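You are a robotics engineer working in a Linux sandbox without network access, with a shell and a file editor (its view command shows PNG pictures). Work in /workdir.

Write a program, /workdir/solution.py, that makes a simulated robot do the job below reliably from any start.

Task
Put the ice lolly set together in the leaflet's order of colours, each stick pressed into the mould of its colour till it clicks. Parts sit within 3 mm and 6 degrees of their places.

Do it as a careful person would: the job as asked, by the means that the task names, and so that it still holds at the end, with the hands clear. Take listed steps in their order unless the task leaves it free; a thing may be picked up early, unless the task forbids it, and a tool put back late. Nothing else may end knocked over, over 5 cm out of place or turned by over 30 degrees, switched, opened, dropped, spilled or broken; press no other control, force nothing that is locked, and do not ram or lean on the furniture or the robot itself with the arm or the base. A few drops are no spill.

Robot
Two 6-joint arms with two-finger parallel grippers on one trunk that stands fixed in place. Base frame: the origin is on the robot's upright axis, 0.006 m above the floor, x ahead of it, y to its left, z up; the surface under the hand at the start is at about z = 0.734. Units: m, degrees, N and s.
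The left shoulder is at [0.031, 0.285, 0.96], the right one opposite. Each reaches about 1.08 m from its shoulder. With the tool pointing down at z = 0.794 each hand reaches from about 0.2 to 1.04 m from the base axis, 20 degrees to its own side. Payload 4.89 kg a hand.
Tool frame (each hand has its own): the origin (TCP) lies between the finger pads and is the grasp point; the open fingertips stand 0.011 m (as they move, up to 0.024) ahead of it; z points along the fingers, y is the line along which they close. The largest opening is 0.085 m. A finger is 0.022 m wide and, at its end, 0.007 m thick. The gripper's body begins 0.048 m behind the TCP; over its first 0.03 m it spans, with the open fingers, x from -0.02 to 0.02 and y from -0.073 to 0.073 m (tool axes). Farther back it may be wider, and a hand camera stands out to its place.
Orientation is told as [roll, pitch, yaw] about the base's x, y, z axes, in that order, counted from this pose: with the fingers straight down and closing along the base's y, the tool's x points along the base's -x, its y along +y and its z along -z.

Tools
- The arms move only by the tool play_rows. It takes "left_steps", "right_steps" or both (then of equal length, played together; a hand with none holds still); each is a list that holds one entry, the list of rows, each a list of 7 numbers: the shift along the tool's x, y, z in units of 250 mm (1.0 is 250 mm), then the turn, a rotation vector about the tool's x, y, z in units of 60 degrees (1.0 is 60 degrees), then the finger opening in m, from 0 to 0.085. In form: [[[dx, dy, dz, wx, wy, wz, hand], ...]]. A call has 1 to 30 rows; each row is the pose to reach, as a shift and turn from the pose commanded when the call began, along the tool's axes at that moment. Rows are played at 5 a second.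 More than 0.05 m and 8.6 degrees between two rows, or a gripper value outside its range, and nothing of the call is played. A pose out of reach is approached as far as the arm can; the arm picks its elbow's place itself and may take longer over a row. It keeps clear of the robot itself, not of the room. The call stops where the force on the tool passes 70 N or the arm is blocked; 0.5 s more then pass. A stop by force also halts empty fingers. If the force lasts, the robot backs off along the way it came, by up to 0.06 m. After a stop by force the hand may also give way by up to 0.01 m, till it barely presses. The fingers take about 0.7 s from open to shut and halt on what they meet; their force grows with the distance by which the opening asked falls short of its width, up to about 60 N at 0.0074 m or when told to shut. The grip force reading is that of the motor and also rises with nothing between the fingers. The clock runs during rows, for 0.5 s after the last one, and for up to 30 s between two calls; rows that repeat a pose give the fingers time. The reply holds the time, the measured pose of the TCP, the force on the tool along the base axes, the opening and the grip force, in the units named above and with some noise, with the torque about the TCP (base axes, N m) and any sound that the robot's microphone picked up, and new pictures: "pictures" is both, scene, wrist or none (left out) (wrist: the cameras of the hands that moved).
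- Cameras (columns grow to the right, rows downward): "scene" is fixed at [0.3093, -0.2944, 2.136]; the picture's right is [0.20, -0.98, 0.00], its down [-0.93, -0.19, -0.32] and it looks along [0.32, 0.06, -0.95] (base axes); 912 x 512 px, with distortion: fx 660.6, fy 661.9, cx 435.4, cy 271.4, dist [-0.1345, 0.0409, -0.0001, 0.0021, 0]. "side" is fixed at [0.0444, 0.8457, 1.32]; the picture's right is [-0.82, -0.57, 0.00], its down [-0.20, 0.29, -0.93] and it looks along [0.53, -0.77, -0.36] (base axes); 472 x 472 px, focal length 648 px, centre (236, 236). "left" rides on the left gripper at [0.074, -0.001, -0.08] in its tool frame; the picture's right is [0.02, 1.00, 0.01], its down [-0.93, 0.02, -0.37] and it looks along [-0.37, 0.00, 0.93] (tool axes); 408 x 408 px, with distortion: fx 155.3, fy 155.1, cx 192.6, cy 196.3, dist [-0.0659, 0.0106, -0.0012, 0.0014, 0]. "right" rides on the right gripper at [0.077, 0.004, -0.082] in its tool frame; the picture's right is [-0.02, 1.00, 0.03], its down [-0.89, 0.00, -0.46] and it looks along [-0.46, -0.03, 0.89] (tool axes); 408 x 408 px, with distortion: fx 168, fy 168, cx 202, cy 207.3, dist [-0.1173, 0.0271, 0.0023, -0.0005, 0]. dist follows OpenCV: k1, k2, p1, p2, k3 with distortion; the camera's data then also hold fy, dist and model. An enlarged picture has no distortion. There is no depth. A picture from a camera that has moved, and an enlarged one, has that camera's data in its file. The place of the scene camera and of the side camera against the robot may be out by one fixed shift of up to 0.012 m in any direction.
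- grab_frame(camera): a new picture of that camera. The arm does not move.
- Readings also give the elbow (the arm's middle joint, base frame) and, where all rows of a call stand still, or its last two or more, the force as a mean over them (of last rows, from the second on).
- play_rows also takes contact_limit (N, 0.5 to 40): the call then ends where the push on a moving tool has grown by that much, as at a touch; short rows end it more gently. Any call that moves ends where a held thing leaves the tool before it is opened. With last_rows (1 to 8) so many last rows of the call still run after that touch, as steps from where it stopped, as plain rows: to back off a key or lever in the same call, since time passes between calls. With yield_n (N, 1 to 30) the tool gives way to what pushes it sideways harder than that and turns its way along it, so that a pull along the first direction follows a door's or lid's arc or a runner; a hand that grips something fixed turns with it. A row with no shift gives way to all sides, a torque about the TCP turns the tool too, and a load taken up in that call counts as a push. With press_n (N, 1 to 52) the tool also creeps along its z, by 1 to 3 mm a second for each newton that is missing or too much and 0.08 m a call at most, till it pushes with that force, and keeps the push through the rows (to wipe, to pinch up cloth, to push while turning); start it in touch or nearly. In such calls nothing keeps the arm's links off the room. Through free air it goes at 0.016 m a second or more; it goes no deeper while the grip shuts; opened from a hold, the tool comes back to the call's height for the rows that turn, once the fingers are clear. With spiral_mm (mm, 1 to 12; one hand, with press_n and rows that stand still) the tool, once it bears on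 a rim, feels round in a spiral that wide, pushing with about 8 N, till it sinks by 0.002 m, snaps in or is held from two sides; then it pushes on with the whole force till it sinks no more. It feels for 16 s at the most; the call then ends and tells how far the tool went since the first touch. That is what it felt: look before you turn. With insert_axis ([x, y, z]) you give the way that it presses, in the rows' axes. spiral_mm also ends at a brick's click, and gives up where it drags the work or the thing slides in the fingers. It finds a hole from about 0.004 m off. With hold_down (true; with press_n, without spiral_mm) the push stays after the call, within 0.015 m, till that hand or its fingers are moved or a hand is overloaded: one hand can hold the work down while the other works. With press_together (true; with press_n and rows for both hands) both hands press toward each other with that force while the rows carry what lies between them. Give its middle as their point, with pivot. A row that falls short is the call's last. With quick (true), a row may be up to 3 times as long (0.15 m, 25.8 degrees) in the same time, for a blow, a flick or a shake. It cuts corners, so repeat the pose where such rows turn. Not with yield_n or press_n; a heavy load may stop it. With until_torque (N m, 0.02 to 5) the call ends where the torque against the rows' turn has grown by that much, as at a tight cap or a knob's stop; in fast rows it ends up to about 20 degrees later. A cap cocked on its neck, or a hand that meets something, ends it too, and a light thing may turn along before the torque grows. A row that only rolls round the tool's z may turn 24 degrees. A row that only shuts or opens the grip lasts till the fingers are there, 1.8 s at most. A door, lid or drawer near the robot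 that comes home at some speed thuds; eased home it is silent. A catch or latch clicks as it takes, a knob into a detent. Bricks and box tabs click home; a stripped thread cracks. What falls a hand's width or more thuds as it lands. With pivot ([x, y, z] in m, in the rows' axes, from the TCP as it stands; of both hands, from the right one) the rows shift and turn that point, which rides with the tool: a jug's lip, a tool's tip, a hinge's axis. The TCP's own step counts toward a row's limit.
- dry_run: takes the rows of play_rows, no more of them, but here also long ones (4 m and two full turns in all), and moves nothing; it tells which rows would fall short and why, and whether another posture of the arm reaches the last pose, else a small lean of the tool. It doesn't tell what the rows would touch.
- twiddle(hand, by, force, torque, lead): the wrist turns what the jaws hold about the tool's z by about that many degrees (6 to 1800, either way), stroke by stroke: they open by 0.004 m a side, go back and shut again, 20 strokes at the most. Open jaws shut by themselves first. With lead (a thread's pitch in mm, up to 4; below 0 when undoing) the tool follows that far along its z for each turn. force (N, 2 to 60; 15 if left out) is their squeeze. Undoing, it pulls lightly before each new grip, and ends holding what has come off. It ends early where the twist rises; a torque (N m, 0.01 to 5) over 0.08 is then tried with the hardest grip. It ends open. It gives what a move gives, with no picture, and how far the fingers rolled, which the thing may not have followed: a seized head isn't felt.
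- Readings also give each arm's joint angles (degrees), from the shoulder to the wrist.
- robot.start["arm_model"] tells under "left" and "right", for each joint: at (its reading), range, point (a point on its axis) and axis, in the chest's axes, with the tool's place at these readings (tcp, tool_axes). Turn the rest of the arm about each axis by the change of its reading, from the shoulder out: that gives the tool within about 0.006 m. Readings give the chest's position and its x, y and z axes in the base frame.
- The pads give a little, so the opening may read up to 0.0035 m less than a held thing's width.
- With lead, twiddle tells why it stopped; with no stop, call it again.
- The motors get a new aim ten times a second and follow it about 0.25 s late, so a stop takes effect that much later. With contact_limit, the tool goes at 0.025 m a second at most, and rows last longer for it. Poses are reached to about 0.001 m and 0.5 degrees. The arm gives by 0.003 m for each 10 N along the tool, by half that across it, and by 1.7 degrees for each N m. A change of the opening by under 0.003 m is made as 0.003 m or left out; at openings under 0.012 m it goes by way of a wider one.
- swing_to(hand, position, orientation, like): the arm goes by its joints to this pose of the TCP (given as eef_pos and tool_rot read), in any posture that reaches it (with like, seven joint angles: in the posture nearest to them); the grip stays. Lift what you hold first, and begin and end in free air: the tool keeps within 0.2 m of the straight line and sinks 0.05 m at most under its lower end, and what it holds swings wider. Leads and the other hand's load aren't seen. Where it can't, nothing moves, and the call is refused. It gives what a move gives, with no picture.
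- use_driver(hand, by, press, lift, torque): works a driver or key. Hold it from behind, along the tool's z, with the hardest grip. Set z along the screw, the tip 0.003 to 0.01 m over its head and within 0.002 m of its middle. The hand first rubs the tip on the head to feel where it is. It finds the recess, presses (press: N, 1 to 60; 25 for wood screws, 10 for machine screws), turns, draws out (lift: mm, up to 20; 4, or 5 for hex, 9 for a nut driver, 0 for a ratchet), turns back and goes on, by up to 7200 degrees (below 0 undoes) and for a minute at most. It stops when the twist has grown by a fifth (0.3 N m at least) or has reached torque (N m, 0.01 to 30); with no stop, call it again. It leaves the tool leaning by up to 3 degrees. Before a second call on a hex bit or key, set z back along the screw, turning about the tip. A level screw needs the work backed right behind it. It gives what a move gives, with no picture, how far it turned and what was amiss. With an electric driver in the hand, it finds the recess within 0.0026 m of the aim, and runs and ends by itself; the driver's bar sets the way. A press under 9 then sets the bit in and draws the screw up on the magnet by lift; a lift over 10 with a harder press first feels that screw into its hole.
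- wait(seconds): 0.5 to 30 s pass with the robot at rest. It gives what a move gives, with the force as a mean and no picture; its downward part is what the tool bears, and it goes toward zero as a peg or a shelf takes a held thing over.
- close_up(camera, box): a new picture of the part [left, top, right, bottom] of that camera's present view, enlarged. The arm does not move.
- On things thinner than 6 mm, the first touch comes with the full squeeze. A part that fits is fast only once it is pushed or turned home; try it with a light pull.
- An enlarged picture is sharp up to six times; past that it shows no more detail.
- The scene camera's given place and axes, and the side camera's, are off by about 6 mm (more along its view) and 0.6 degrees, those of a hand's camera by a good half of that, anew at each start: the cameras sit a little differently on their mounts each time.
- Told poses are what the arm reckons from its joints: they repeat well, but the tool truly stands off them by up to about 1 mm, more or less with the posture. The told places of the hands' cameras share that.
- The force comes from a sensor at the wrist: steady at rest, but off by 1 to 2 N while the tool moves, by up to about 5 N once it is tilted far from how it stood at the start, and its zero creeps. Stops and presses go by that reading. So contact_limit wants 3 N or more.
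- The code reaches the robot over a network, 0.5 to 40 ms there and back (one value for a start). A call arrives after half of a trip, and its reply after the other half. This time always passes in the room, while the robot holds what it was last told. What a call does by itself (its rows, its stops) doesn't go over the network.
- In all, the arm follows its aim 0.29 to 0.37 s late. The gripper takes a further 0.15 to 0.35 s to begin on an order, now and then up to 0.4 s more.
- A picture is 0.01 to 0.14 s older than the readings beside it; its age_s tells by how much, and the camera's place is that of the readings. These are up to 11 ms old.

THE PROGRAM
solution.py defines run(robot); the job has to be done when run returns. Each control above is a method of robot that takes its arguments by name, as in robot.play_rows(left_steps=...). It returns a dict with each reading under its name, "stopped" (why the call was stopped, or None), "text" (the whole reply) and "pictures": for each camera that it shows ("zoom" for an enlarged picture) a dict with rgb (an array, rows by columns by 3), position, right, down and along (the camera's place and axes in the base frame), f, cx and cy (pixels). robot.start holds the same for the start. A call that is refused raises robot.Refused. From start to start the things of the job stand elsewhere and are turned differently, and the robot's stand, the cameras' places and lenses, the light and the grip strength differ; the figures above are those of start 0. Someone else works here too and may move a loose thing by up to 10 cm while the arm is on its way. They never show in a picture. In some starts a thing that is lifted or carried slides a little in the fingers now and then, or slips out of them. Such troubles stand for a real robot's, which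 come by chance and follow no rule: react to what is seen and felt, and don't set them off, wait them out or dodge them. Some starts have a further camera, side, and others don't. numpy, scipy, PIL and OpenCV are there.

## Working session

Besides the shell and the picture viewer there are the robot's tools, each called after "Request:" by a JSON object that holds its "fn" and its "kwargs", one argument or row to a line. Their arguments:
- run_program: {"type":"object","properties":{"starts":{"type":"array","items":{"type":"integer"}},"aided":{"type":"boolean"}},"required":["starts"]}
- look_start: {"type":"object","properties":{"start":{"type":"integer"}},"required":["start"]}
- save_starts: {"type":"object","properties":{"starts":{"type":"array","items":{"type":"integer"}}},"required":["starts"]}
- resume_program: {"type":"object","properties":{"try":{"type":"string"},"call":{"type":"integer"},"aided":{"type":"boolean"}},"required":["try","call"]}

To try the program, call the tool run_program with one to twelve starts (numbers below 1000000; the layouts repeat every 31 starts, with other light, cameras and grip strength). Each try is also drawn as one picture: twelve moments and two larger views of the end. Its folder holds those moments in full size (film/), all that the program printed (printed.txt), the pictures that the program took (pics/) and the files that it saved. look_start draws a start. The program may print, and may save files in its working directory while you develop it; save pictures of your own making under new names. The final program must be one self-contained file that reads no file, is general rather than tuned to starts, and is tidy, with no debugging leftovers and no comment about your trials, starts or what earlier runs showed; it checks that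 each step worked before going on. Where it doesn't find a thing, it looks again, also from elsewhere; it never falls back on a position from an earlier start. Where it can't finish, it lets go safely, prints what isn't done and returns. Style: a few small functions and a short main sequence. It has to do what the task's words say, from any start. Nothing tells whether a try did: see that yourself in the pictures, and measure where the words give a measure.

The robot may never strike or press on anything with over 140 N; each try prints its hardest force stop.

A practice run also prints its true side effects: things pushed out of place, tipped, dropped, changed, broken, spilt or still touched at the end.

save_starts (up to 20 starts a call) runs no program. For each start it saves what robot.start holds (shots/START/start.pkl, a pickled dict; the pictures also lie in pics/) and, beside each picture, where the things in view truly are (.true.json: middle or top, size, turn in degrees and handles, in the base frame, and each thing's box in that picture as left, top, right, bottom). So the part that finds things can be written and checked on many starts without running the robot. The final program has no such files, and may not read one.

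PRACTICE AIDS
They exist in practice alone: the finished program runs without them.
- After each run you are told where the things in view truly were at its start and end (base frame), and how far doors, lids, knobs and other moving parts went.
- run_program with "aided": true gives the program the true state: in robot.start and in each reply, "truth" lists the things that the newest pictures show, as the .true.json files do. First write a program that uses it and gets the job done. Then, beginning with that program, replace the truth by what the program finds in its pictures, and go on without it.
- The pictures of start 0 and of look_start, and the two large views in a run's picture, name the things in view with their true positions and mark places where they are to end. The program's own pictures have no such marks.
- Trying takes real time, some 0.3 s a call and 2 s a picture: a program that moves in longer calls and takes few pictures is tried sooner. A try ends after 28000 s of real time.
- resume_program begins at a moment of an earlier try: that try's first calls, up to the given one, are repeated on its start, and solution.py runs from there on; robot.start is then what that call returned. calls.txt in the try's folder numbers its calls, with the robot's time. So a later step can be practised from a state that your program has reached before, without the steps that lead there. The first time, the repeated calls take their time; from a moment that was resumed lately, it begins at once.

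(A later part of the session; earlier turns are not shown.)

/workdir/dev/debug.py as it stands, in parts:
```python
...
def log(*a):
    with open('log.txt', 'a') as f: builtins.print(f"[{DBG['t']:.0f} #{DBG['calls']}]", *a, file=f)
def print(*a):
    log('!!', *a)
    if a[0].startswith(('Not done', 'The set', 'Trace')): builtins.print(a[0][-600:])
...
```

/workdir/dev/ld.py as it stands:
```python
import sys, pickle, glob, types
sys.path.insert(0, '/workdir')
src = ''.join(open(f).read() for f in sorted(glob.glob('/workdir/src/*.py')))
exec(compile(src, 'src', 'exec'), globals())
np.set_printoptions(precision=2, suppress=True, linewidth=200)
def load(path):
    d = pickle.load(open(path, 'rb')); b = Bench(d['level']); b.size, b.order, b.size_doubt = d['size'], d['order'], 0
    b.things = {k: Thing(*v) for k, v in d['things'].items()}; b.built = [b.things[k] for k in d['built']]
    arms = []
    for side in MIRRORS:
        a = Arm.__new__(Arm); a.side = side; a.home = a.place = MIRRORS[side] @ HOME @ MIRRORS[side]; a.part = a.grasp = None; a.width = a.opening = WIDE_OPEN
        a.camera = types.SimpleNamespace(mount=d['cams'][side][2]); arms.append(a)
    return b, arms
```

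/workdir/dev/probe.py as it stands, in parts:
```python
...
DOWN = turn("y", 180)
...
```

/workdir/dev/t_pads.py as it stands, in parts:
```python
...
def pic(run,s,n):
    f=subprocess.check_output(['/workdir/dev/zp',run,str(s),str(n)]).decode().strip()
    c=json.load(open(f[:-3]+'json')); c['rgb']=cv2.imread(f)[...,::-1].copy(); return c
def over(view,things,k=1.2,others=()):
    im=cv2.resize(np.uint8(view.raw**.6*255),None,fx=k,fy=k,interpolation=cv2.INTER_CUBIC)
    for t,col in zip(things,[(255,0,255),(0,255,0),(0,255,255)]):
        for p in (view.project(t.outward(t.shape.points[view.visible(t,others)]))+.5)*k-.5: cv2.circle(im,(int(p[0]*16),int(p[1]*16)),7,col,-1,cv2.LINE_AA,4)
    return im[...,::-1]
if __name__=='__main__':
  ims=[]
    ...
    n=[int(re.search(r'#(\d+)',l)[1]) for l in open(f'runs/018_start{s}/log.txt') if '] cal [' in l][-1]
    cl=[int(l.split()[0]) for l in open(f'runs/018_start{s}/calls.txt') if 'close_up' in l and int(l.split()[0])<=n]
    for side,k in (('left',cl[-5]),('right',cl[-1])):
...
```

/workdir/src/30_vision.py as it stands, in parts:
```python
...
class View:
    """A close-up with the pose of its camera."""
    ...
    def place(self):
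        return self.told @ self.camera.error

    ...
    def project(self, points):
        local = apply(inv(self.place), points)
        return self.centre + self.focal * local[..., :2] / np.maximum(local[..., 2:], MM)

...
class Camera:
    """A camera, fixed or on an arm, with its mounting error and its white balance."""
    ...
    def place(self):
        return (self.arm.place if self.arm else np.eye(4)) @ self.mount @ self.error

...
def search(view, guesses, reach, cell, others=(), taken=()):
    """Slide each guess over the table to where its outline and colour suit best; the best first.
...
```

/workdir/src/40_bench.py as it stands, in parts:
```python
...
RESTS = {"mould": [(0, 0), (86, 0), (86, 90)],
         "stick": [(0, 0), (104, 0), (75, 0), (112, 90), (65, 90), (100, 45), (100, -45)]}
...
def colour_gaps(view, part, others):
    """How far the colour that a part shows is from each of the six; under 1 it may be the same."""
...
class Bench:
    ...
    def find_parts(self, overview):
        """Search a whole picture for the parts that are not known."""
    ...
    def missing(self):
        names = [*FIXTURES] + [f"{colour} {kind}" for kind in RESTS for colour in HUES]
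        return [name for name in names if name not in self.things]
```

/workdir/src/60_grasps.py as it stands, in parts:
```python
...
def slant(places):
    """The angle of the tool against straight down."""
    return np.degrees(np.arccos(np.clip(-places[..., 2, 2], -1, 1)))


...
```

View /workdir/v/a.jpg

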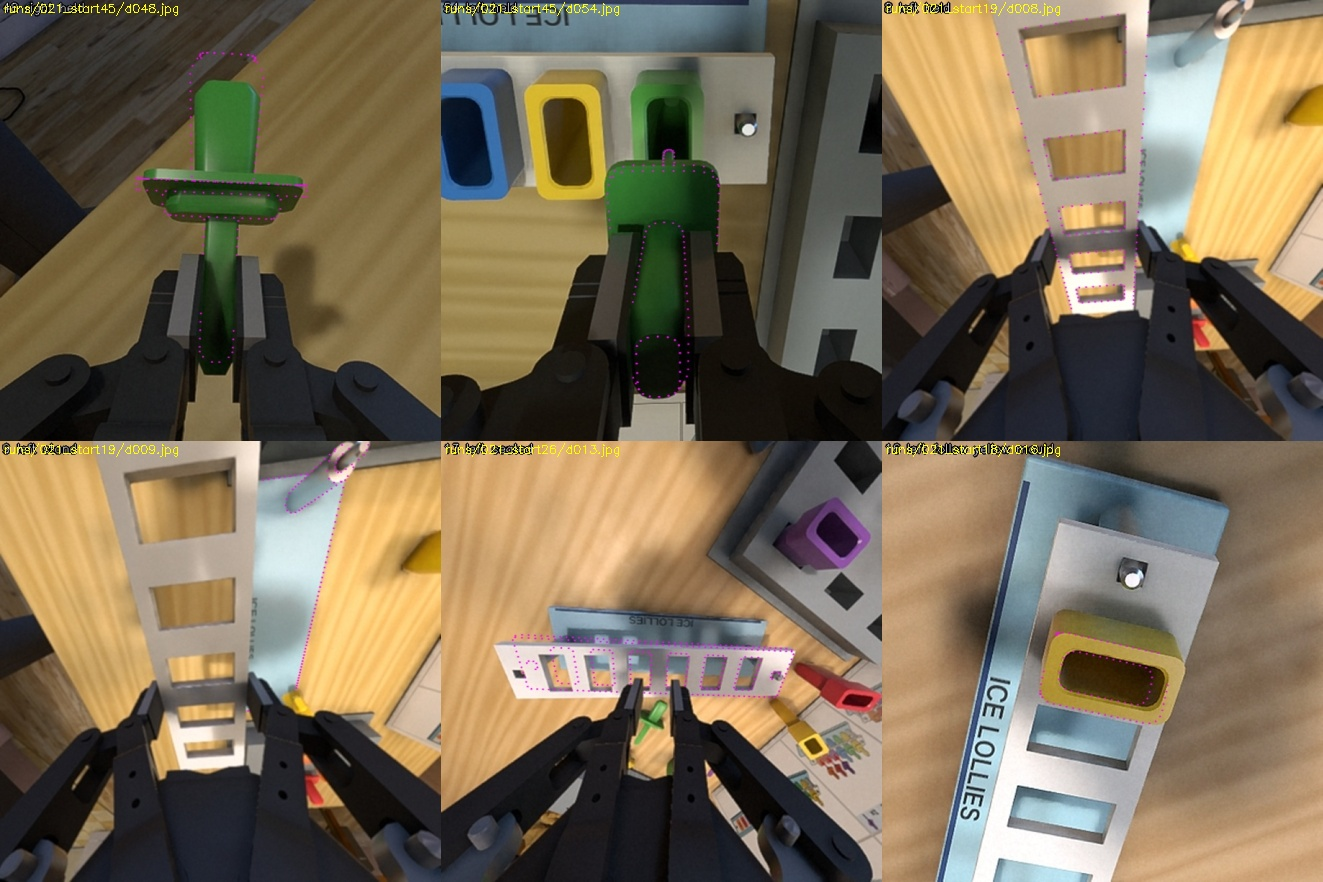

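```bash
cd /workdir && dev/lg 021 19 114 290 130 | grep -v " \. "; echo; echo "non-click stick presses / pressed moulds:"; for f in runs/01[89]_start*/log.txt runs/021_start*/log.txt; do awk -v f=$f '/] plan /{p=$4" "$5} /press_n.: [2-5][0-9]/{n++; F=$6} / press (True|False)/{ if ((p ~ /stick/ && $4=="False") || (p !~ /stick/ && n>0)) print substr(f,6,12), p, n, $0; if (p ~ /stick/) s=s" "n; n=0} END{print "   "substr(f,6,12), s}' $f; done | cut -c1-100 | grep -v "021_start26.*rack" | paste - - - | cut -c1-200
```

```text
[122 #114] !! rack: the rack does not go in
[129 #116] feel True [83.2 -250.2 -75.4]
[132 #118] set down
[136 #122] stand True 0.69 moved [1. 1.3 -0.1] d22
[136 #137] fixture rack True 0.75 d23
[141 #170] surveyed, missing ['orange stick'] level 0.7442 size 1.0431
[170 #172] follow left rack True 0.86 moved [-0.2 4.4 -18.2] err [-0. -1.1 0.8] tilt 0/0 d24
[170 #172] plan rack left top w61 skew 0 lean 0 cost 0.6 slant 0 room [3.2 1.5] 2.1s
[178 #174] follow left rack True 0.96 moved [0.1 0.5 -0.9] err [0.1 -0.7 -0.1] tilt 0/0 d25
[178 #174] !! rack: no hand can get at the rack
[184 #178] stand True 0.69 moved [0. 0.1 -0.1] d26
[184 #193] fixture rack True 0.75 d27
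[184 #225] surveyed, missing ['orange stick'] level 0.7442 size 1.0431
[219 #227] follow left rack True 0.85 moved [-0.2 4.4 -18.3] err [0. -1.1 0.6] tilt 0/0 d28
[219 #227] plan rack left top w18 skew 0 lean 0 cost 1.6 slant 0 room [3.3 6. ] 2.1s
[227 #229] follow left rack True 0.82 moved [0.3 0.2 -0.2] err [0.3 -0.9 0.4] tilt 0/0 d29
[227 #229] !! rack: no hand can get at the rack
[234 #233] stand True 0.69 moved [0. 0. -0.1] d30
[234 #249] fixture rack True 0.76 d31
[234 #281] surveyed, missing ['orange stick'] level 0.7442 size 1.0431
[264 #283] follow left rack False 0.21 moved [0. 0. 0.] err [16.1 661.7 41. ] tilt 49/0 d32
[264 #283] plan rack left top w61 skew 0 lean 0 cost 0.0 slant 49 room [0. 6.] 0.2s
[270 #285] follow left rack True 0.5 moved [-12.5 7.7 95. ] err [3.6 669.4 135.9] tilt 21/0 d33
[270 #285] plan rack left top w61 skew 0 lean 10 cost 0.0 slant 11 room [0. 6.] 0.3s
[278 #288] follow left rack False 0.16 moved [0. 0. 0.] err [3.6 669.4 135.9] tilt 21/0 d34
[278 #288] !! rack: the rack is not where it was

non-click stick presses / pressed moulds:
   018_start1/l  0 1 1 1 1	   018_start12/  3 2 2 3 3	   018_start2/l  1 0 1 0 1
   018_start3/l  2 1 1 1 2 1	   018_start4/l  2 1 2 1 3 2	018_start5/l green mould 4 [658 #718]  press False [-0.1  0.7  2.6]
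018_start5/l red mould 4 [697 #739]  press False [0.7 1.1 0.6]	   018_start5/l  0 1 0 0	   018_start6/l 
   018_start7/l  0 0 0 0 1 0	   019_start1/l  0 1 1 1 1 0	019_start10/ yellow mould 4 [144 #114]  press False [0.8 0.2 2.2]
   019_start10/  0 0 0 0 0 0	   019_start11/  1 1 1 1 1	   019_start13/  3 3 4 4 2 3
019_start15/ blue mould 4 [175 #115]  press False [-0.1  0.1  3.1]	019_start15/ red mould 4 [306 #187]  press False [ 1.1 -1.   5. ]	   019_start15/  2 1 1 1 1 1
   019_start16/  4 3 3 2 3 2	   019_start28/  1 2 1 1 1 1	   019_start45/  0
   019_start5/l  1 1 0 1 1 0	   019_start6/l  1 1 1 1 1 1	   019_start8/l  3 3 3 3 3 3
   019_start9/l  2 2 2 1 2	   021_start11/  1 1 1 1 1 1	   021_start17/  1 2 2 2 1 2
   021_start18/  1 1 1 1 2	   021_start19/ 	   021_start20/  1 1 1 1 1 1
   021_start21/  1 1 1 1 0 1	021_start22/ rack left 1 [90 #81]  press False [ 0.2 -0.6  0.6]	   021_start22/  1 1 1 0 1 1
   021_start23/  2 2 2 3 3 2	   021_start24/  1 1 1 1 0 1	   021_start25/  1 1 1 0 1 1
   021_start26/  0 0 0 0 0 0	021_start45/ green stick 5 [420 #269]  press False [ 0.4  0.9 -2.5]	   021_start45/  5 1 0 0 0 0
```

```bash
cd /workdir && cat > dev/t_parts.py <<'EOF'
# replays the first find_parts of a run from its recorded close-ups
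from t_pads import *
import time
def replay(run,s,show=False):
    f=sorted(glob.glob(f'runs/{run}_start{s}/bench*'))[0]; n=int(f[-8:-4]); b,_=load(f); d=pickle.load(open(f,'rb'))
    n0=[int(re.search(r'#(\d+)',l)[1]) for l in open(f'runs/{run}_start{s}/log.txt') if '] cal [' in l][-1]
    cam=Camera.__new__(Camera); cam.error,cam.gains,_=d['cams']['scene']; cam.hues,cam.arm=b.order,None
    cl=[int(l.split()[0]) for l in open(f'runs/{run}_start{s}/calls.txt') if 'close_up' in l]
    V=[View(cam,pic(run,s,k)) for k in cl if n0<k<=n]; ov=min(V,key=lambda v:v.focal); Z=[v for v in V if v.focal>2500]
    b.things={k:t for k,t in b.things.items() if t.kind not in RESTS}; last=[]; ims=[]
    def look(p,r):
        v=min(Z,key=lambda v:norm(v.project(p)-np.array(v.raw.shape[1::-1])/2)); last[:]=[v]; return v
    cam.look=look; rec=b.recognise
    def r2(view,spot,sought,rests,others):
        sc,p=rec(view,spot,sought,rests,others)
        if show: print('  ',spot[:2],sought,len(rests),round(sc,2),p and ((p.middle*1000).round(),round(slant(p.place@DOWN)),round(min(colour_gaps(view,p,others).values()),1)))
        if p: p.view=view
        return sc,p
    b.recognise=r2; np_=b.name_parts
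    def n2(found,cols):
        np_(found,cols)
        for sc,p,g in found:
            if p not in b.things.values():
                print('   extra',p,round(sc,2),p.middle); c=np.int32(p.view.project(p.middle)); ims.append(cv2.getRectSubPix(np.ascontiguousarray(over(p.view,[p],1)),(400,400),(float(c[0]),float(c[1]))))
    b.name_parts=n2; t0=time.time(); b.find_parts(ov); print(run,s,b.missing(),round(time.time()-t0)); return ims,b,ov
if __name__=='__main__':
    ims=[]
    for a in sys.argv[1:]: ims+=replay(*a.rstrip('+').split('/'),a.endswith('+'))[0]
    if ims: cv2.imwrite('v/a.jpg',np.hstack(ims))
EOF
OMP_NUM_THREADS=1 python3 dev/t_parts.py 019/5 019/6 021/19
```

```text
   extra blue stick 0.9 [ 0.73 -0.35  0.77]
019 5 ['yellow stick'] 11
019 6 [] 11
   extra blue stick 0.91 [ 0.92 -0.19  0.76]
   extra green stick 0.61 [ 0.74 -0.13  0.78]
021 19 ['orange stick'] 17
```

View /workdir/v/a.jpg

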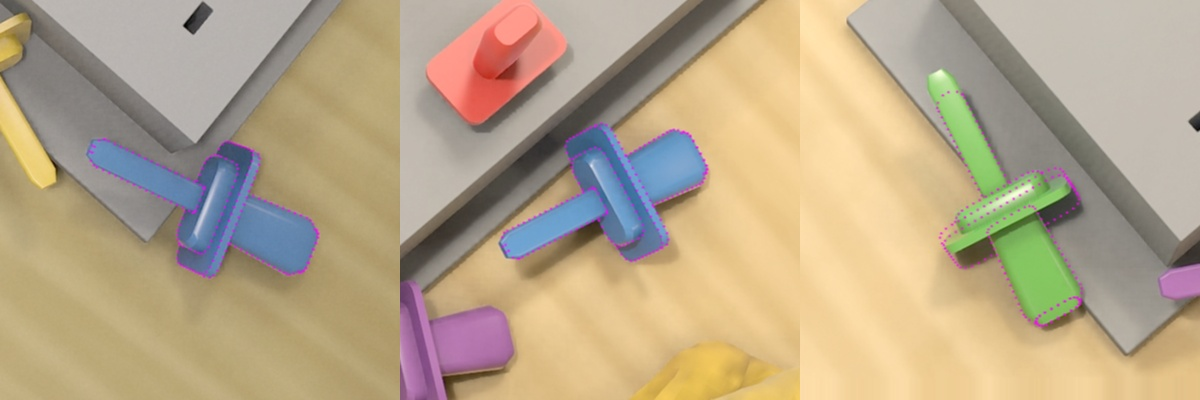

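```bash
cd /workdir && ls && wc -l src/*.py dev/*.py
```

```text
dev
pics
runs
shots
solution.py
src
start0
v
    68 src/10_geometry.py
   187 src/20_shapes.py
   295 src/30_vision.py
   274 src/40_bench.py
   175 src/50_arm.py
   210 src/60_grasps.py
   393 src/70_job.py
    11 dev/at.py
    29 dev/base0.py
    51 dev/base1.py
    31 dev/cam.py
    77 dev/debug.py
    34 dev/kin.py
    13 dev/ld.py
    93 dev/off.py
   723 dev/probe.py
     3 dev/sub.py
    11 dev/t_fix.py
    26 dev/t_pads.py
    29 dev/t_parts.py
    29 dev/t_plan.py
    26 dev/t_survey.py
    15 dev/tile.py
     8 dev/truths.py
    18 dev/why.py
  2829 total
```

```bash
cd /workdir && cat src/10_*.py src/20_*.py
```

```text
"""Put the ice lolly set together: rack on the stand, moulds in the rack, sticks in the moulds.

Things are located by fitting the edges of their shapes to close-ups. Poses are 4 x 4 matrices in
the base frame, in metres and degrees; shapes are drawn in millimetres at the set's nominal size.
"""
import itertools
from collections import namedtuple
from functools import lru_cache

import cv2
import numpy as np
from numpy.linalg import inv, norm
from scipy.optimize import linear_sum_assignment
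from scipy.spatial import ConvexHull
from scipy.spatial.transform import Rotation

MM = 0.001
HUES = {"red": 0, "orange": 23, "yellow": 45, "green": 107, "blue": 215, "purple": 288}


class Trouble(Exception):
    """A step did not go as planned."""


# ---------------------------------------------------------------- poses

def pose(position=(0, 0, 0), rotation=np.eye(3)):
    matrix = np.eye(4)
    matrix[:3, :3], matrix[:3, 3] = rotation, position
    return matrix


def shift(x=0, y=0, z=0):
    return pose((x, y, z))


def turn(axis, degrees):
    return twisted(np.r_[0, 0, 0, np.radians(degrees) * np.eye(3)["xyz".index(axis)]])


def twisted(twist):
    """The pose of a shift and a rotation vector."""
    return pose(twist[:3], cv2.Rodrigues(np.array(twist[3:], float))[0])


def twist_of(matrix):
    return np.r_[matrix[:3, 3], Rotation.from_matrix(matrix[:3, :3]).as_rotvec()]


def apply(matrix, points):
    return points @ matrix[:3, :3].T + matrix[:3, 3]


def unit(vectors):
    return vectors / (norm(vectors, axis=-1, keepdims=True) + 1e-12)


def dot(a, b):
    return (a * b).sum(-1)


def ramp(value, low, high):
    return np.clip((value - low) / (high - low), 0, 1)


DOWN = turn("y", 180)


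# ---------------------------------------------------------------- shapes

def ring(width, depth, z, radius=0, x=0, y=0):
    """The corners of a level rectangle, rounded by a radius."""
    corners = []
    for quarter, (sx, sy) in enumerate([(1, 1), (-1, 1), (-1, -1), (1, -1)]):
        for angle in np.radians(90 * quarter + np.array([0, 30, 60, 90] if radius else [0])):
            corners.append((x + sx * (width / 2 - radius) + radius * np.cos(angle),
                            y + sy * (depth / 2 - radius) + radius * np.sin(angle), z))
    return corners


def block(width, depth, bottom, top, radius=0, x=0, y=0):
    return ring(width, depth, bottom, radius, x, y) + ring(width, depth, top, radius, x, y)


def hull_edges(hull):
    """Each edge of a convex hull: its two ends and the normals of its two faces."""
    normals = hull.equations[:, :3]
    for face, neighbours in enumerate(hull.neighbors):
        for corner, other in enumerate(neighbours):
            if other > face and normals[face] @ normals[other] < 0.9999:
                start, end = hull.points[np.delete(hull.simplices[face], corner)]
                yield start, end, normals[face], normals[other], hull.points.mean(0)


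class Shape:
    """A body of convex pieces with outlines marked on its top, and sample points on all edges.

    Where the pieces join without a seam, the edges are taken from an outline instead.
    """

    def __init__(self, pieces, marks=(), spacing=2.5, outline=None):
        hulls = [ConvexHull(np.array(piece) * MM) for piece in pieces]
        self.planes = [np.unique(hull.equations.round(7), axis=0) for hull in hulls]
        self.lows = np.array([hull.min_bound for hull in hulls])
        self.highs = np.array([hull.max_bound for hull in hulls])
        self.middle = (self.lows.min(0) + self.highs.max(0)) / 2
        self.radius = norm(self.highs.max(0) - self.middle)
        edges = [edge for piece in outline or pieces for edge in hull_edges(ConvexHull(np.array(piece) * MM))]
        for mark in marks:
            corners, up = np.array(mark) * MM, np.array([0, 0, 1.0])
            sides = zip(corners, np.roll(corners, 1, 0)) if len(corners) > 2 else [corners]
            edges += [(start, end, up, -up, start) for start, end in sides]
        samples, lengths = [], []
        for start, end, first, second, core in edges:
            length = norm(end - start)
            count = max(round(length / (spacing * MM)), int(length > 0.5 * MM))
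            for share in (np.arange(count) + 0.5) / max(count, 1):
                point = start + share * (end - start)
                samples.append((point, unit(end - start), first, second, 0.75 * point + 0.25 * core))
                lengths.append(length / count)
        self.points, self.tangents, self.first, self.second, self.inner = np.swapaxes(samples, 0, 1)
        self.lengths = np.array(lengths)
        self.sharp = dot(self.first, self.second) < 0.6
        self.probes = self.points + 1.5 * MM * self.first * (dot(self.first, self.second) == -1)[:, None]


PITCH, PIN_X, POST_TOP, PIN_TOP = 38, 127, 72, 88
RACK_WIDTH, RACK_TOP = 58, 8
COLLAR, MOULD_TOP, GUARD, STICK_TOP = 62, 84, 51, 90
SLOTS = [PITCH * (k - 2.5) for k in range(6)]
POCKETS = list(itertools.product((-80, 0, 80), (-36, 36)))

SHAPES = {
    "stand": Shape([block(289, 88.5, 0, 14)]
                   + [block(18, 18, 14, POST_TOP, 9, x) for x in (-PIN_X, PIN_X)]
                   + [block(8, 8, POST_TOP, PIN_TOP - 1.5, 4, x) + ring(5, 5, PIN_TOP, 2.5, x)
                      for x in (-PIN_X, PIN_X)],
                   [[(-135, -41.4, 14), (135, -41.4, 14)]], 5),
    "rack": Shape([block(276, 8.5, 0, RACK_TOP, y=y) for y in (-24.75, 24.75)]
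                  + [block(17, RACK_WIDTH, 0, RACK_TOP, x=x + PITCH / 2) for x in SLOTS[:-1]]
                  + [block(32.5, RACK_WIDTH, 0, RACK_TOP, x=x) for x in (-121.75, 121.75)],
                  [ring(21, 41, RACK_TOP, x=x) for x in SLOTS] + [ring(9, 9, RACK_TOP, x=x) for x in (-PIN_X, PIN_X)],
                  6, [block(276, RACK_WIDTH, 0, RACK_TOP)]),
    "mould": Shape([ring(12.5, 24, 0, 3) + ring(18, 35, 5, 4) + block(20, 40, 16, COLLAR, 5),
                    block(27, 47, COLLAR, MOULD_TOP, 5)], [ring(15, 35, MOULD_TOP - 1.5, 4.5)]),
    "stick": Shape([ring(2, 6, 0, 0.8) + block(3.6, 10, 3, 44, 1.5),
                    ring(11.2, 31.2, 44, 3.7) + block(14.2, 34.2, 45.5, GUARD, 4.5),
                    block(27, 47, GUARD, 54, 5),
                    ring(9.7, 18, 54, 3.5) + ring(11.5, 21, 85.5, 3.5) + ring(8.2, 16, STICK_TOP, 3)],
                   [ring(8.2, 16, STICK_TOP, 3)]),
    "mould board": Shape([block(280, 240, 0, 6, x=-5, y=41), block(240, 135, 6, 46)],
                         [ring(42, 22, 46, x=x, y=y) for x, y in POCKETS], 8),
    "stick board": Shape([block(280, 150, 0, 6, x=-5), block(232, 122, 6, 46)],
                         [ring(11, 5, 46, x=x, y=y) for x, y in POCKETS], 8),
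    "table": Shape([block(3000, 3000, -500, 0)], spacing=3000),
    "leaflet": Shape([block(420, 300, -2, 0, y=150)],
                     [ring(402, 261, 0, y=137), [(-201, 137, 0), (201, 137, 0)]]
                     + [[(x, 7, 0), (x, 268, 0)] for x in (-100.5, 0, 100.5)], 12),
}


def fingertip(opening):
    """How far the fingertips stand ahead of the TCP at an opening."""
    return np.sqrt(0.05715 ** 2 - (opening / 2 - 0.005) ** 2) - 0.0324


def pads(opening):
    """The two finger pads, each in two layers, for an opening in millimetres."""
    tip = fingertip(opening * MM) / MM
    outline = [(side * x, tip - z) for side in (-1, 1) for x, z in ((7, 0), (9.25, 1), (11, 3.5), (11, 37))]
    return [[(x, side * (opening / 2 + y), z) for x, z in outline for y in layer]
            for side in (-1, 1) for layer in ((0, 1.5), (1.5, 6.5))]


@lru_cache(None)
def gripper_shape(opening, with_camera):
    """The whole hand, for an opening in millimetres."""
    tip, face = fingertip(opening * MM) / MM, opening / 2
    pieces = [ring(30, 30, -49) + block(40, 86, -102, -80), block(80, 80, -250, -100, 40),
              block(24, 35, -130, -84, x=-44)] + [block(45, 40, -128, -80, x=85)] * with_camera
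    pad = [(x, face + y, tip - z) for x, z in ((8, 0), (11, 3), (11, 37)) for y in (0, 6.7)]
    back = [(7, face + y, tip - z) for y, z in ((6, 6.5), (11, 6.5), (13.6, 11), (13.6, 42), (6, 42))]
    links = [(13, face + 1, tip - 40), (13, face + 14, tip - 40), (13, face + 33, tip - 46),
             (19.5, face + 1, tip - 62), (19.5, 6, -88), (19.5, 20, -88), (8, 68, tip - 94)]
    pieces += [[(sx * x, sy * y, z) for x, y, z in piece for sx in (-1, 1)]
               for piece in (pad, back, links) for sy in (-1, 1)]
    return Shape(pieces, spacing=5)


class Thing:
    """A shape at a pose and a size."""

    def __init__(self, kind, place, size=1.0, colour=None, shape=None):
        self.kind, self.place, self.size, self.colour = kind, place, size, colour
        self.shape = shape or SHAPES[kind]

    def __str__(self):
        return f"{self.colour} {self.kind}" if self.colour in HUES else self.kind

    def at(self, place):
        return Thing(self.kind, place, self.size, self.colour, self.shape)

    def outward(self, points):
        return apply(self.place, self.size * np.asarray(points))

    def inward(self, points):
        return (points - self.place[:3, 3]) @ self.place[:3, :3] / self.size

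    @property
    def middle(self):
        return self.outward(self.shape.middle)

    @property
    def points(self):
        return self.outward(self.shape.points)

    def hides(self, points, eye):
        """Which of the points it hides from an eye."""
        points, eye = self.inward(points), self.inward(eye)
        hidden = np.zeros(len(points), bool)
        toward = self.shape.middle - eye
        near = toward @ toward - (unit(points - eye) @ toward) ** 2 < self.shape.radius ** 2
        for planes in self.shape.planes if near.any() else ():
            height = points[near] @ planes[:, :3].T + planes[:, 3] + 0.15 * MM
            slope = (eye - points[near]) @ planes[:, :3].T + 1e-12
            enter = np.where(slope < 0, -height / slope, 0).max(1)
            leave = np.where(slope > 0, -height / slope, 1).min(1)
            hidden[near] |= enter < leave
        return hidden

    def gap(self, points, enough=0.01):
        """How near the points come to it, if nearer than enough; below zero inside."""
        local, shape, least = self.inward(points), self.shape, enough / self.size
        local = local[norm(local - shape.middle, axis=1) < shape.radius + least]
        for planes, low, high in zip(shape.planes, shape.lows, shape.highs) if len(local) else ():
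            near = local[((local > low - max(least, 0)) & (local < high + max(least, 0))).all(1)]
            least = (near @ planes[:, :3].T + planes[:, 3]).max(1).min(initial=least)
        return least * self.size


def gripper(place, opening, with_camera=True):
    return Thing("gripper", place, shape=gripper_shape(round(opening / MM), with_camera))


def clearance(thing, others, enough):
    """The least gap between a thing and the others, if less than enough."""
    points, middle = thing.points, thing.middle
    for other in others:
        if norm(other.middle - middle) < 1.1 * (thing.shape.radius + other.shape.radius) + enough:
            gap = other.gap(points, enough + 0.01)
            if gap < enough + 0.009:
                enough = min(gap, thing.gap(other.points, enough))
    return enough
```

```bash
cd /workdir && cat src/30_*.py
```

```text
# ---------------------------------------------------------------- pictures

def told_pose(picture):
    return pose(picture["position"], np.transpose([picture[k] for k in ("right", "down", "along")]))


def sample(image, pixels):
    pixels = np.float32(pixels)
    return cv2.remap(image, pixels[..., 0], pixels[..., 1], cv2.INTER_LINEAR)


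def edge_field(rgb):
    """The squared colour gradient with its angle doubled, so that both polarities look alike."""
    smooth = cv2.GaussianBlur(np.sqrt(rgb + 0.03), (0, 0), 0.8)
    dx, dy = cv2.Scharr(smooth, -1, 1, 0) / 32, cv2.Scharr(smooth, -1, 0, 1) / 32
    return np.dstack([dot(dx, dx) - dot(dy, dy), 2 * dot(dx, dy)])


def strength(field, angle):
    """How strong an edge is whose normal has that angle."""
    return np.sqrt(np.maximum(field[..., 0] * np.cos(2 * angle) + field[..., 1] * np.sin(2 * angle), 0))


def hue_gap(hue, reference):
    return (hue - reference + 180) % 360 - 180


class View:
    """A close-up with the pose of its camera."""

    def __init__(self, camera, picture, fingers=()):
        self.camera, self.told, self.fingers = camera, told_pose(picture), list(fingers)
        self.focal, self.centre = picture["f"], np.array([picture["cx"], picture["cy"]])
        self.raw = np.float32(picture["rgb"]) / 255
        self.edges = edge_field(self.raw)
        self.grain = 0.003 + 2 * np.sqrt(np.median(norm(self.edges[::4, ::4], axis=2)))

    @property
    def place(self):
        return self.told @ self.camera.error

    @property
    def eye(self):
        return self.place[:3, 3]

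    def project(self, points):
        local = apply(inv(self.place), points)
        return self.centre + self.focal * local[..., :2] / np.maximum(local[..., 2:], MM)

    def flat(self, plane, half_width, half_height, cell):
        """The picture as if it were painted on a plane, in cells of a given size."""
        xs, ys = (cell * np.arange(-round(h / cell), round(h / cell) + 1) for h in (half_width, half_height))
        grid = np.dstack(np.broadcast_arrays(xs, ys[:, None], 0))
        blur = 0.35 * cell * self.focal / norm(plane[:3, 3] - self.eye)
        return sample(cv2.GaussianBlur(self.raw, (0, 0), blur), self.project(apply(plane, grid)))

    def colours(self, points):
        return sample(self.raw, self.project(points)[None])

    def visible(self, thing, others=()):
        """The indices of the thing's edge samples that should show."""
        shape = thing.shape
        ray = thing.inward(self.eye) - shape.points
        first, second = dot(ray, shape.first) > 0, dot(ray, shape.second) > 0
        shown = np.flatnonzero((first != second) | (shape.sharp & first))
        points = thing.outward(shape.probes[shown])
        pixels = self.project(points)
        keep = ((pixels > 3) & (pixels < np.array(self.raw.shape[1::-1]) - 4)).all(1)
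        for other in [thing, *others, *self.fingers]:
            keep[keep] = ~other.hides(points[keep], self.eye)
        return shown[keep]


class Camera:
    """A camera, fixed or on an arm, with its mounting error and its white balance."""

    def __init__(self, robot, name, arm=None):
        self.robot, self.name, self.arm = robot, name, arm
        self.frame = robot.start["pictures"].get(name) or robot.grab_frame(camera=name)["pictures"][name]
        self.mount = inv(arm.place) @ told_pose(self.frame) if arm else told_pose(self.frame)
        self.error, self.gains, self.hues = np.eye(4), np.ones(3), dict(HUES)

    @property
    def place(self):
        return (self.arm.place if self.arm else np.eye(4)) @ self.mount @ self.error

    def tones(self, rgb):
        """Hue, saturation and overexposure of pixels. Overexposure turns warm hues toward yellow."""
        hue, saturation, _ = cv2.split(cv2.cvtColor(np.float32(rgb * self.gains), cv2.COLOR_RGB2HSV))
        return hue, saturation, ramp(rgb.max(2), 0.88, 0.98)

    def likeness(self, rgb, colour):
        """How much each pixel looks like a colour, from 0 to 1."""
        hue, saturation, glare = self.tones(rgb)
        if colour == "grey":
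            return ramp(-saturation, -0.35, -0.2) * rgb.any(2)
        if colour == "pale blue":
            return ramp(-abs(hue - 190), -70, -45) * ramp(saturation, 0.01, 0.06)
        off = hue_gap(hue, self.hues[colour])
        if HUES[colour] < 60:
            return ramp(8 * glare - abs(off - 8 * glare), -15, -9) * ramp(saturation, 0.3, 0.85)
        return ramp(-abs(off), -35, -20) * ramp(saturation, 0.2, 0.4)

    def close_up(self, box):
        picture = self.robot.close_up(camera=self.name, box=[int(v) for v in box])["pictures"]["zoom"]
        return View(self, picture, [gripper(self.arm.place, self.arm.width, False)] if self.arm else [])

    def overview(self):
        return self.close_up([0, 0, *self.frame["rgb"].shape[1::-1]])

    def look(self, point, radius):
        """A close-up of what lies within a radius of a point."""
        frame, local = self.frame, apply(inv(self.place), point)
        depth, size = max(local[2], 0.02), np.array(frame["rgb"].shape[1::-1])
        k1, k2 = (0, 0) if frame.get("dist") is None else frame["dist"][:2]
        square = min(norm(local[:2] / depth) ** 2, 3)
        pixel = frame["f"] * local[:2] / depth * (1 + k1 * square + k2 * square ** 2) + (frame["cx"], frame["cy"])
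        half = np.clip(frame["f"] * radius / depth, size.min() / 12, size.min() / 2)
        pixel = np.clip(pixel, half, size - half)
        return self.close_up([*(pixel - half), *(pixel + half)])


# ---------------------------------------------------------------- fitting shapes to pictures

Match = namedtuple("Match", "view thing shown pixels normals weights")
Freedom = namedtuple("Freedom", "doubt effect change")


def projected(view, thing, shown):
    """The shown edge samples as points, as pixels and with their normals in the picture."""
    points = thing.outward(thing.shape.points[shown])
    pixels = view.project(points)
    along = unit(view.project(points + MM * thing.shape.tangents[shown] @ thing.place[:3, :3].T) - pixels)
    return points, pixels, along[:, ::-1] * (1, -1)


def scan(view, thing, reach, others=()):
    """The thing at the few shifts within a reach that put it best on the picture's edges."""
    shown = view.visible(thing, others)
    if len(shown) < 20:
        return []
    points, _, normals = projected(view, thing, shown[::len(shown) // 150 + 1])
    shifts = reach * np.array(list(itertools.product(np.linspace(-1, 1, 21), repeat=3))) @ view.place[:3, :3].T
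    field = cv2.GaussianBlur(view.edges, (0, 0), 0.03 * reach * view.focal / norm(thing.middle - view.eye))
    edges = strength(sample(field, view.project(points + shifts[:, None])), np.arctan2(*normals.T[::-1]))
    scores = (edges / (edges + 2 * view.grain)).mean(1)
    return [thing.at(pose(step) @ thing.place) for step in shifts[np.argsort(-scores)[:5]]]


def match(view, thing, shown, reach):
    """For each shown edge sample, the picture's edge that lies within reach of it."""
    _, pixels, normals = projected(view, thing, shown)
    span = max(3, round(reach * view.focal / norm(thing.middle - view.eye)))
    offsets = np.arange(-span - 1, span + 2)
    lines = pixels[:, None] + offsets[:, None] * normals[:, None]
    profile = strength(sample(view.edges, lines), np.arctan2(normals[:, 1:], normals[:, :1]))
    before, here, after = profile[:, :-2], profile[:, 1:-1], profile[:, 2:]
    quality = ((here > before) & (here >= after)) * here ** 2 / (here + view.grain) ** 2
    best = np.arange(len(shown)), (quality * np.exp(-(offsets[1:-1] / span) ** 2)).argmax(1)
    fraction = (after - before)[best] / (2 * (2 * here - before - after)[best] + 1e-9)
    found = pixels + normals * (best[1] - span + np.clip(fraction, -0.5, 0.5))[:, None]
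    return Match(view, thing, shown, found, normals, ramp(quality[best], 0.1, 0.5))


def misfit(found):
    """The matched points, how far each lies off its edge, and the direction in which that grows."""
    view, place = found.view, found.view.place
    points = found.thing.outward(found.thing.shape.points[found.shown])
    across = np.c_[found.normals, dot(found.normals, view.centre - found.pixels) / view.focal]
    across = unit(across) @ place[:3, :3].T
    return points, dot(points - place[:3, 3], across), across


def agreement(matches, tolerance):
    """The share of the shown edges that the pictures bear out."""
    lengths = np.concatenate([m.thing.shape.lengths[m.shown] for m in matches])
    hits = np.concatenate([m.weights * np.exp(-(misfit(m)[1] / tolerance) ** 2) for m in matches])
    return lengths @ hits / (lengths.sum() + 0.01)


def rigid(concerns, frame, change, shift_doubt, turn_doubt):
    """The freedom to shift (mm) and turn (degrees) in a frame, for the matches that it concerns."""
    def effect(found, points, across):
        lever = np.cross(points - frame(found)[:3, 3], across)
        return np.c_[across @ frame(found)[:3, :3], lever @ frame(found)[:3, :3]] * concerns(found)
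    return Freedom(np.r_[np.ones(3) * shift_doubt * MM, np.ones(3) * np.radians(turn_doubt)], effect, change)


def movable(things, shift_doubt, turn_doubt, frame=None):
    """The freedom of things to move as one."""
    frame = pose(things[0].middle) if frame is None else frame

    def change(step):
        for thing in things:
            thing.place = frame @ twisted(step) @ inv(frame) @ thing.place
    return rigid(lambda m: m.thing in things, lambda m: frame, change, shift_doubt, turn_doubt)


def resizable(things, doubt):
    """The freedom of things to grow by one common share."""
    def effect(found, points, across):
        return dot(points - found.thing.place[:3, 3], across)[:, None] * (found.thing in things)

    def change(step):
        for thing in things:
            thing.size *= 1 + step[0]
    return Freedom(np.array([doubt]), effect, change)


def mounting(camera, shift_doubt, turn_doubt):
    """The freedom of a camera to sit off its told pose in all its views."""
    def change(step):
        camera.error = camera.error @ inv(twisted(step))
    return rigid(lambda m: m.view.camera is camera, lambda m: m.view.place, change, shift_doubt, turn_doubt)


def standpoint(view, shift_doubt, turn_doubt):
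    """The freedom of one view to have been taken a little off its told pose."""
    def change(step):
        view.told = view.told @ inv(twisted(step))
    return rigid(lambda m: m.view is view, lambda m: view.place, change, shift_doubt, turn_doubt)


def adjust(freedoms, reaches, matcher):
    """Robust least squares on the freedoms, with matches that are taken anew for each reach."""
    doubt = np.concatenate([freedom.doubt for freedom in freedoms])
    ends = np.cumsum([len(freedom.doubt) for freedom in freedoms])
    total = np.zeros(len(doubt))
    for reach in reaches:
        matches = matcher(reach * MM)
        for spread in (reach / 2 * MM, reach / 4 * MM):
            normal, slope = np.eye(len(doubt)), total.copy()
            for found in matches:
                points, off, across = misfit(found)
                effect = np.hstack([freedom.effect(found, points, across) for freedom in freedoms]) * doubt
                weights = 0.1 * found.weights * spread ** 2 / (spread ** 2 + off ** 2) ** 2
                normal += effect.T * weights @ effect
                slope += effect.T * weights @ off
            step = -np.linalg.solve(normal, slope)
            total += step
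            for freedom, part in zip(freedoms, np.split(step * doubt, ends)):
                freedom.change(part)


def fit(things, view, freedoms, others, reaches=(4, 3, 2, 1.5, 1, 1)):
    """Move the things onto their edges in a view. Gives the agreement and the last matches."""
    def matcher(reach):
        shown = [view.visible(thing, [t for t in [*things, *others] if t is not thing]) for thing in things]
        return [match(view, thing, samples, reach) for thing, samples in zip(things, shown) if len(samples)]
    adjust(freedoms, reaches, matcher)
    matches = matcher(reaches[-1] * MM)
    return agreement(matches, 0.7 * reaches[-1] * MM) if matches else 0, matches


def search(view, guesses, reach, cell, others=(), taken=()):
    """Slide each guess over the table to where its outline and colour suit best; the best first.

    The others may hide it, and the colour of what is taken does not count for it.
    """
    plane, eye = pose(np.median(guesses[0].outward(guesses[0].shape.points), 0)), view.eye
    slack, half = round(reach / cell), round((reach + 1.4 * max(g.shape.radius for g in guesses)) / cell)
    image = view.flat(plane, half * cell, half * cell, cell)
    field = edge_field(image)
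    size = np.sqrt(norm(field, axis=2)) + 1e-6
    maps = [(strength(field, k * np.pi / 12) / size) ** 12 * size / (size + 0.012) for k in range(12)]
    maps = [cv2.blur(cv2.dilate(np.float32(m), np.ones((3, 3))), (3, 3)) for m in maps]
    maps = np.uint8(255 * np.array(maps + [view.camera.likeness(image, guesses[0].colour)]))
    windows = np.lib.stride_tricks.sliding_window_view(maps, (2 * slack + 1,) * 2, axis=(1, 2))

    def on_plane(points):
        return (eye + (points - eye) * (plane[2, 3] - eye[2]) / (points[:, 2:] - eye[2]) - plane[:3, 3]) / cell

    def mean(layers, cells):
        columns, rows = np.clip(np.rint(cells[:, :2]).astype(int) + half - slack, 0, 2 * (half - slack)).T
        return windows[layers, rows, columns].sum(0, np.uint16) / (255.0 * len(rows))

    for thing in taken:
        cells = np.int32(on_plane(thing.outward(thing.shape.points))[:, :2] + half)
        cv2.fillConvexPoly(maps[12], cv2.convexHull(cells), 0)
    results = []
    for guess in guesses:
        shape, shown = guess.shape, view.visible(guess, others)
        if len(shown) > 20:
            shown = shown[::len(shown) // 150 + 1]
            cells = on_plane(guess.outward(shape.points[shown]))
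            along = on_plane(guess.outward(shape.points[shown] + MM * shape.tangents[shown])) - cells
            layers = np.rint(np.arctan2(along[:, 0], -along[:, 1]) * 12 / np.pi).astype(int) % 12
            score = mean(layers, cells) + 0.5 * mean(12, on_plane(guess.outward(shape.inner[shown[::3]])))
            row, column = np.unravel_index(score.argmax(), score.shape)
            step = cell * (guess.middle[2] - eye[2]) / (plane[2, 3] - eye[2])
            place = shift((column - slack) * step, (row - slack) * step) @ guess.place
            results.append((score[row, column], guess.at(place)))
    return sorted(results, key=lambda result: -result[0])
```

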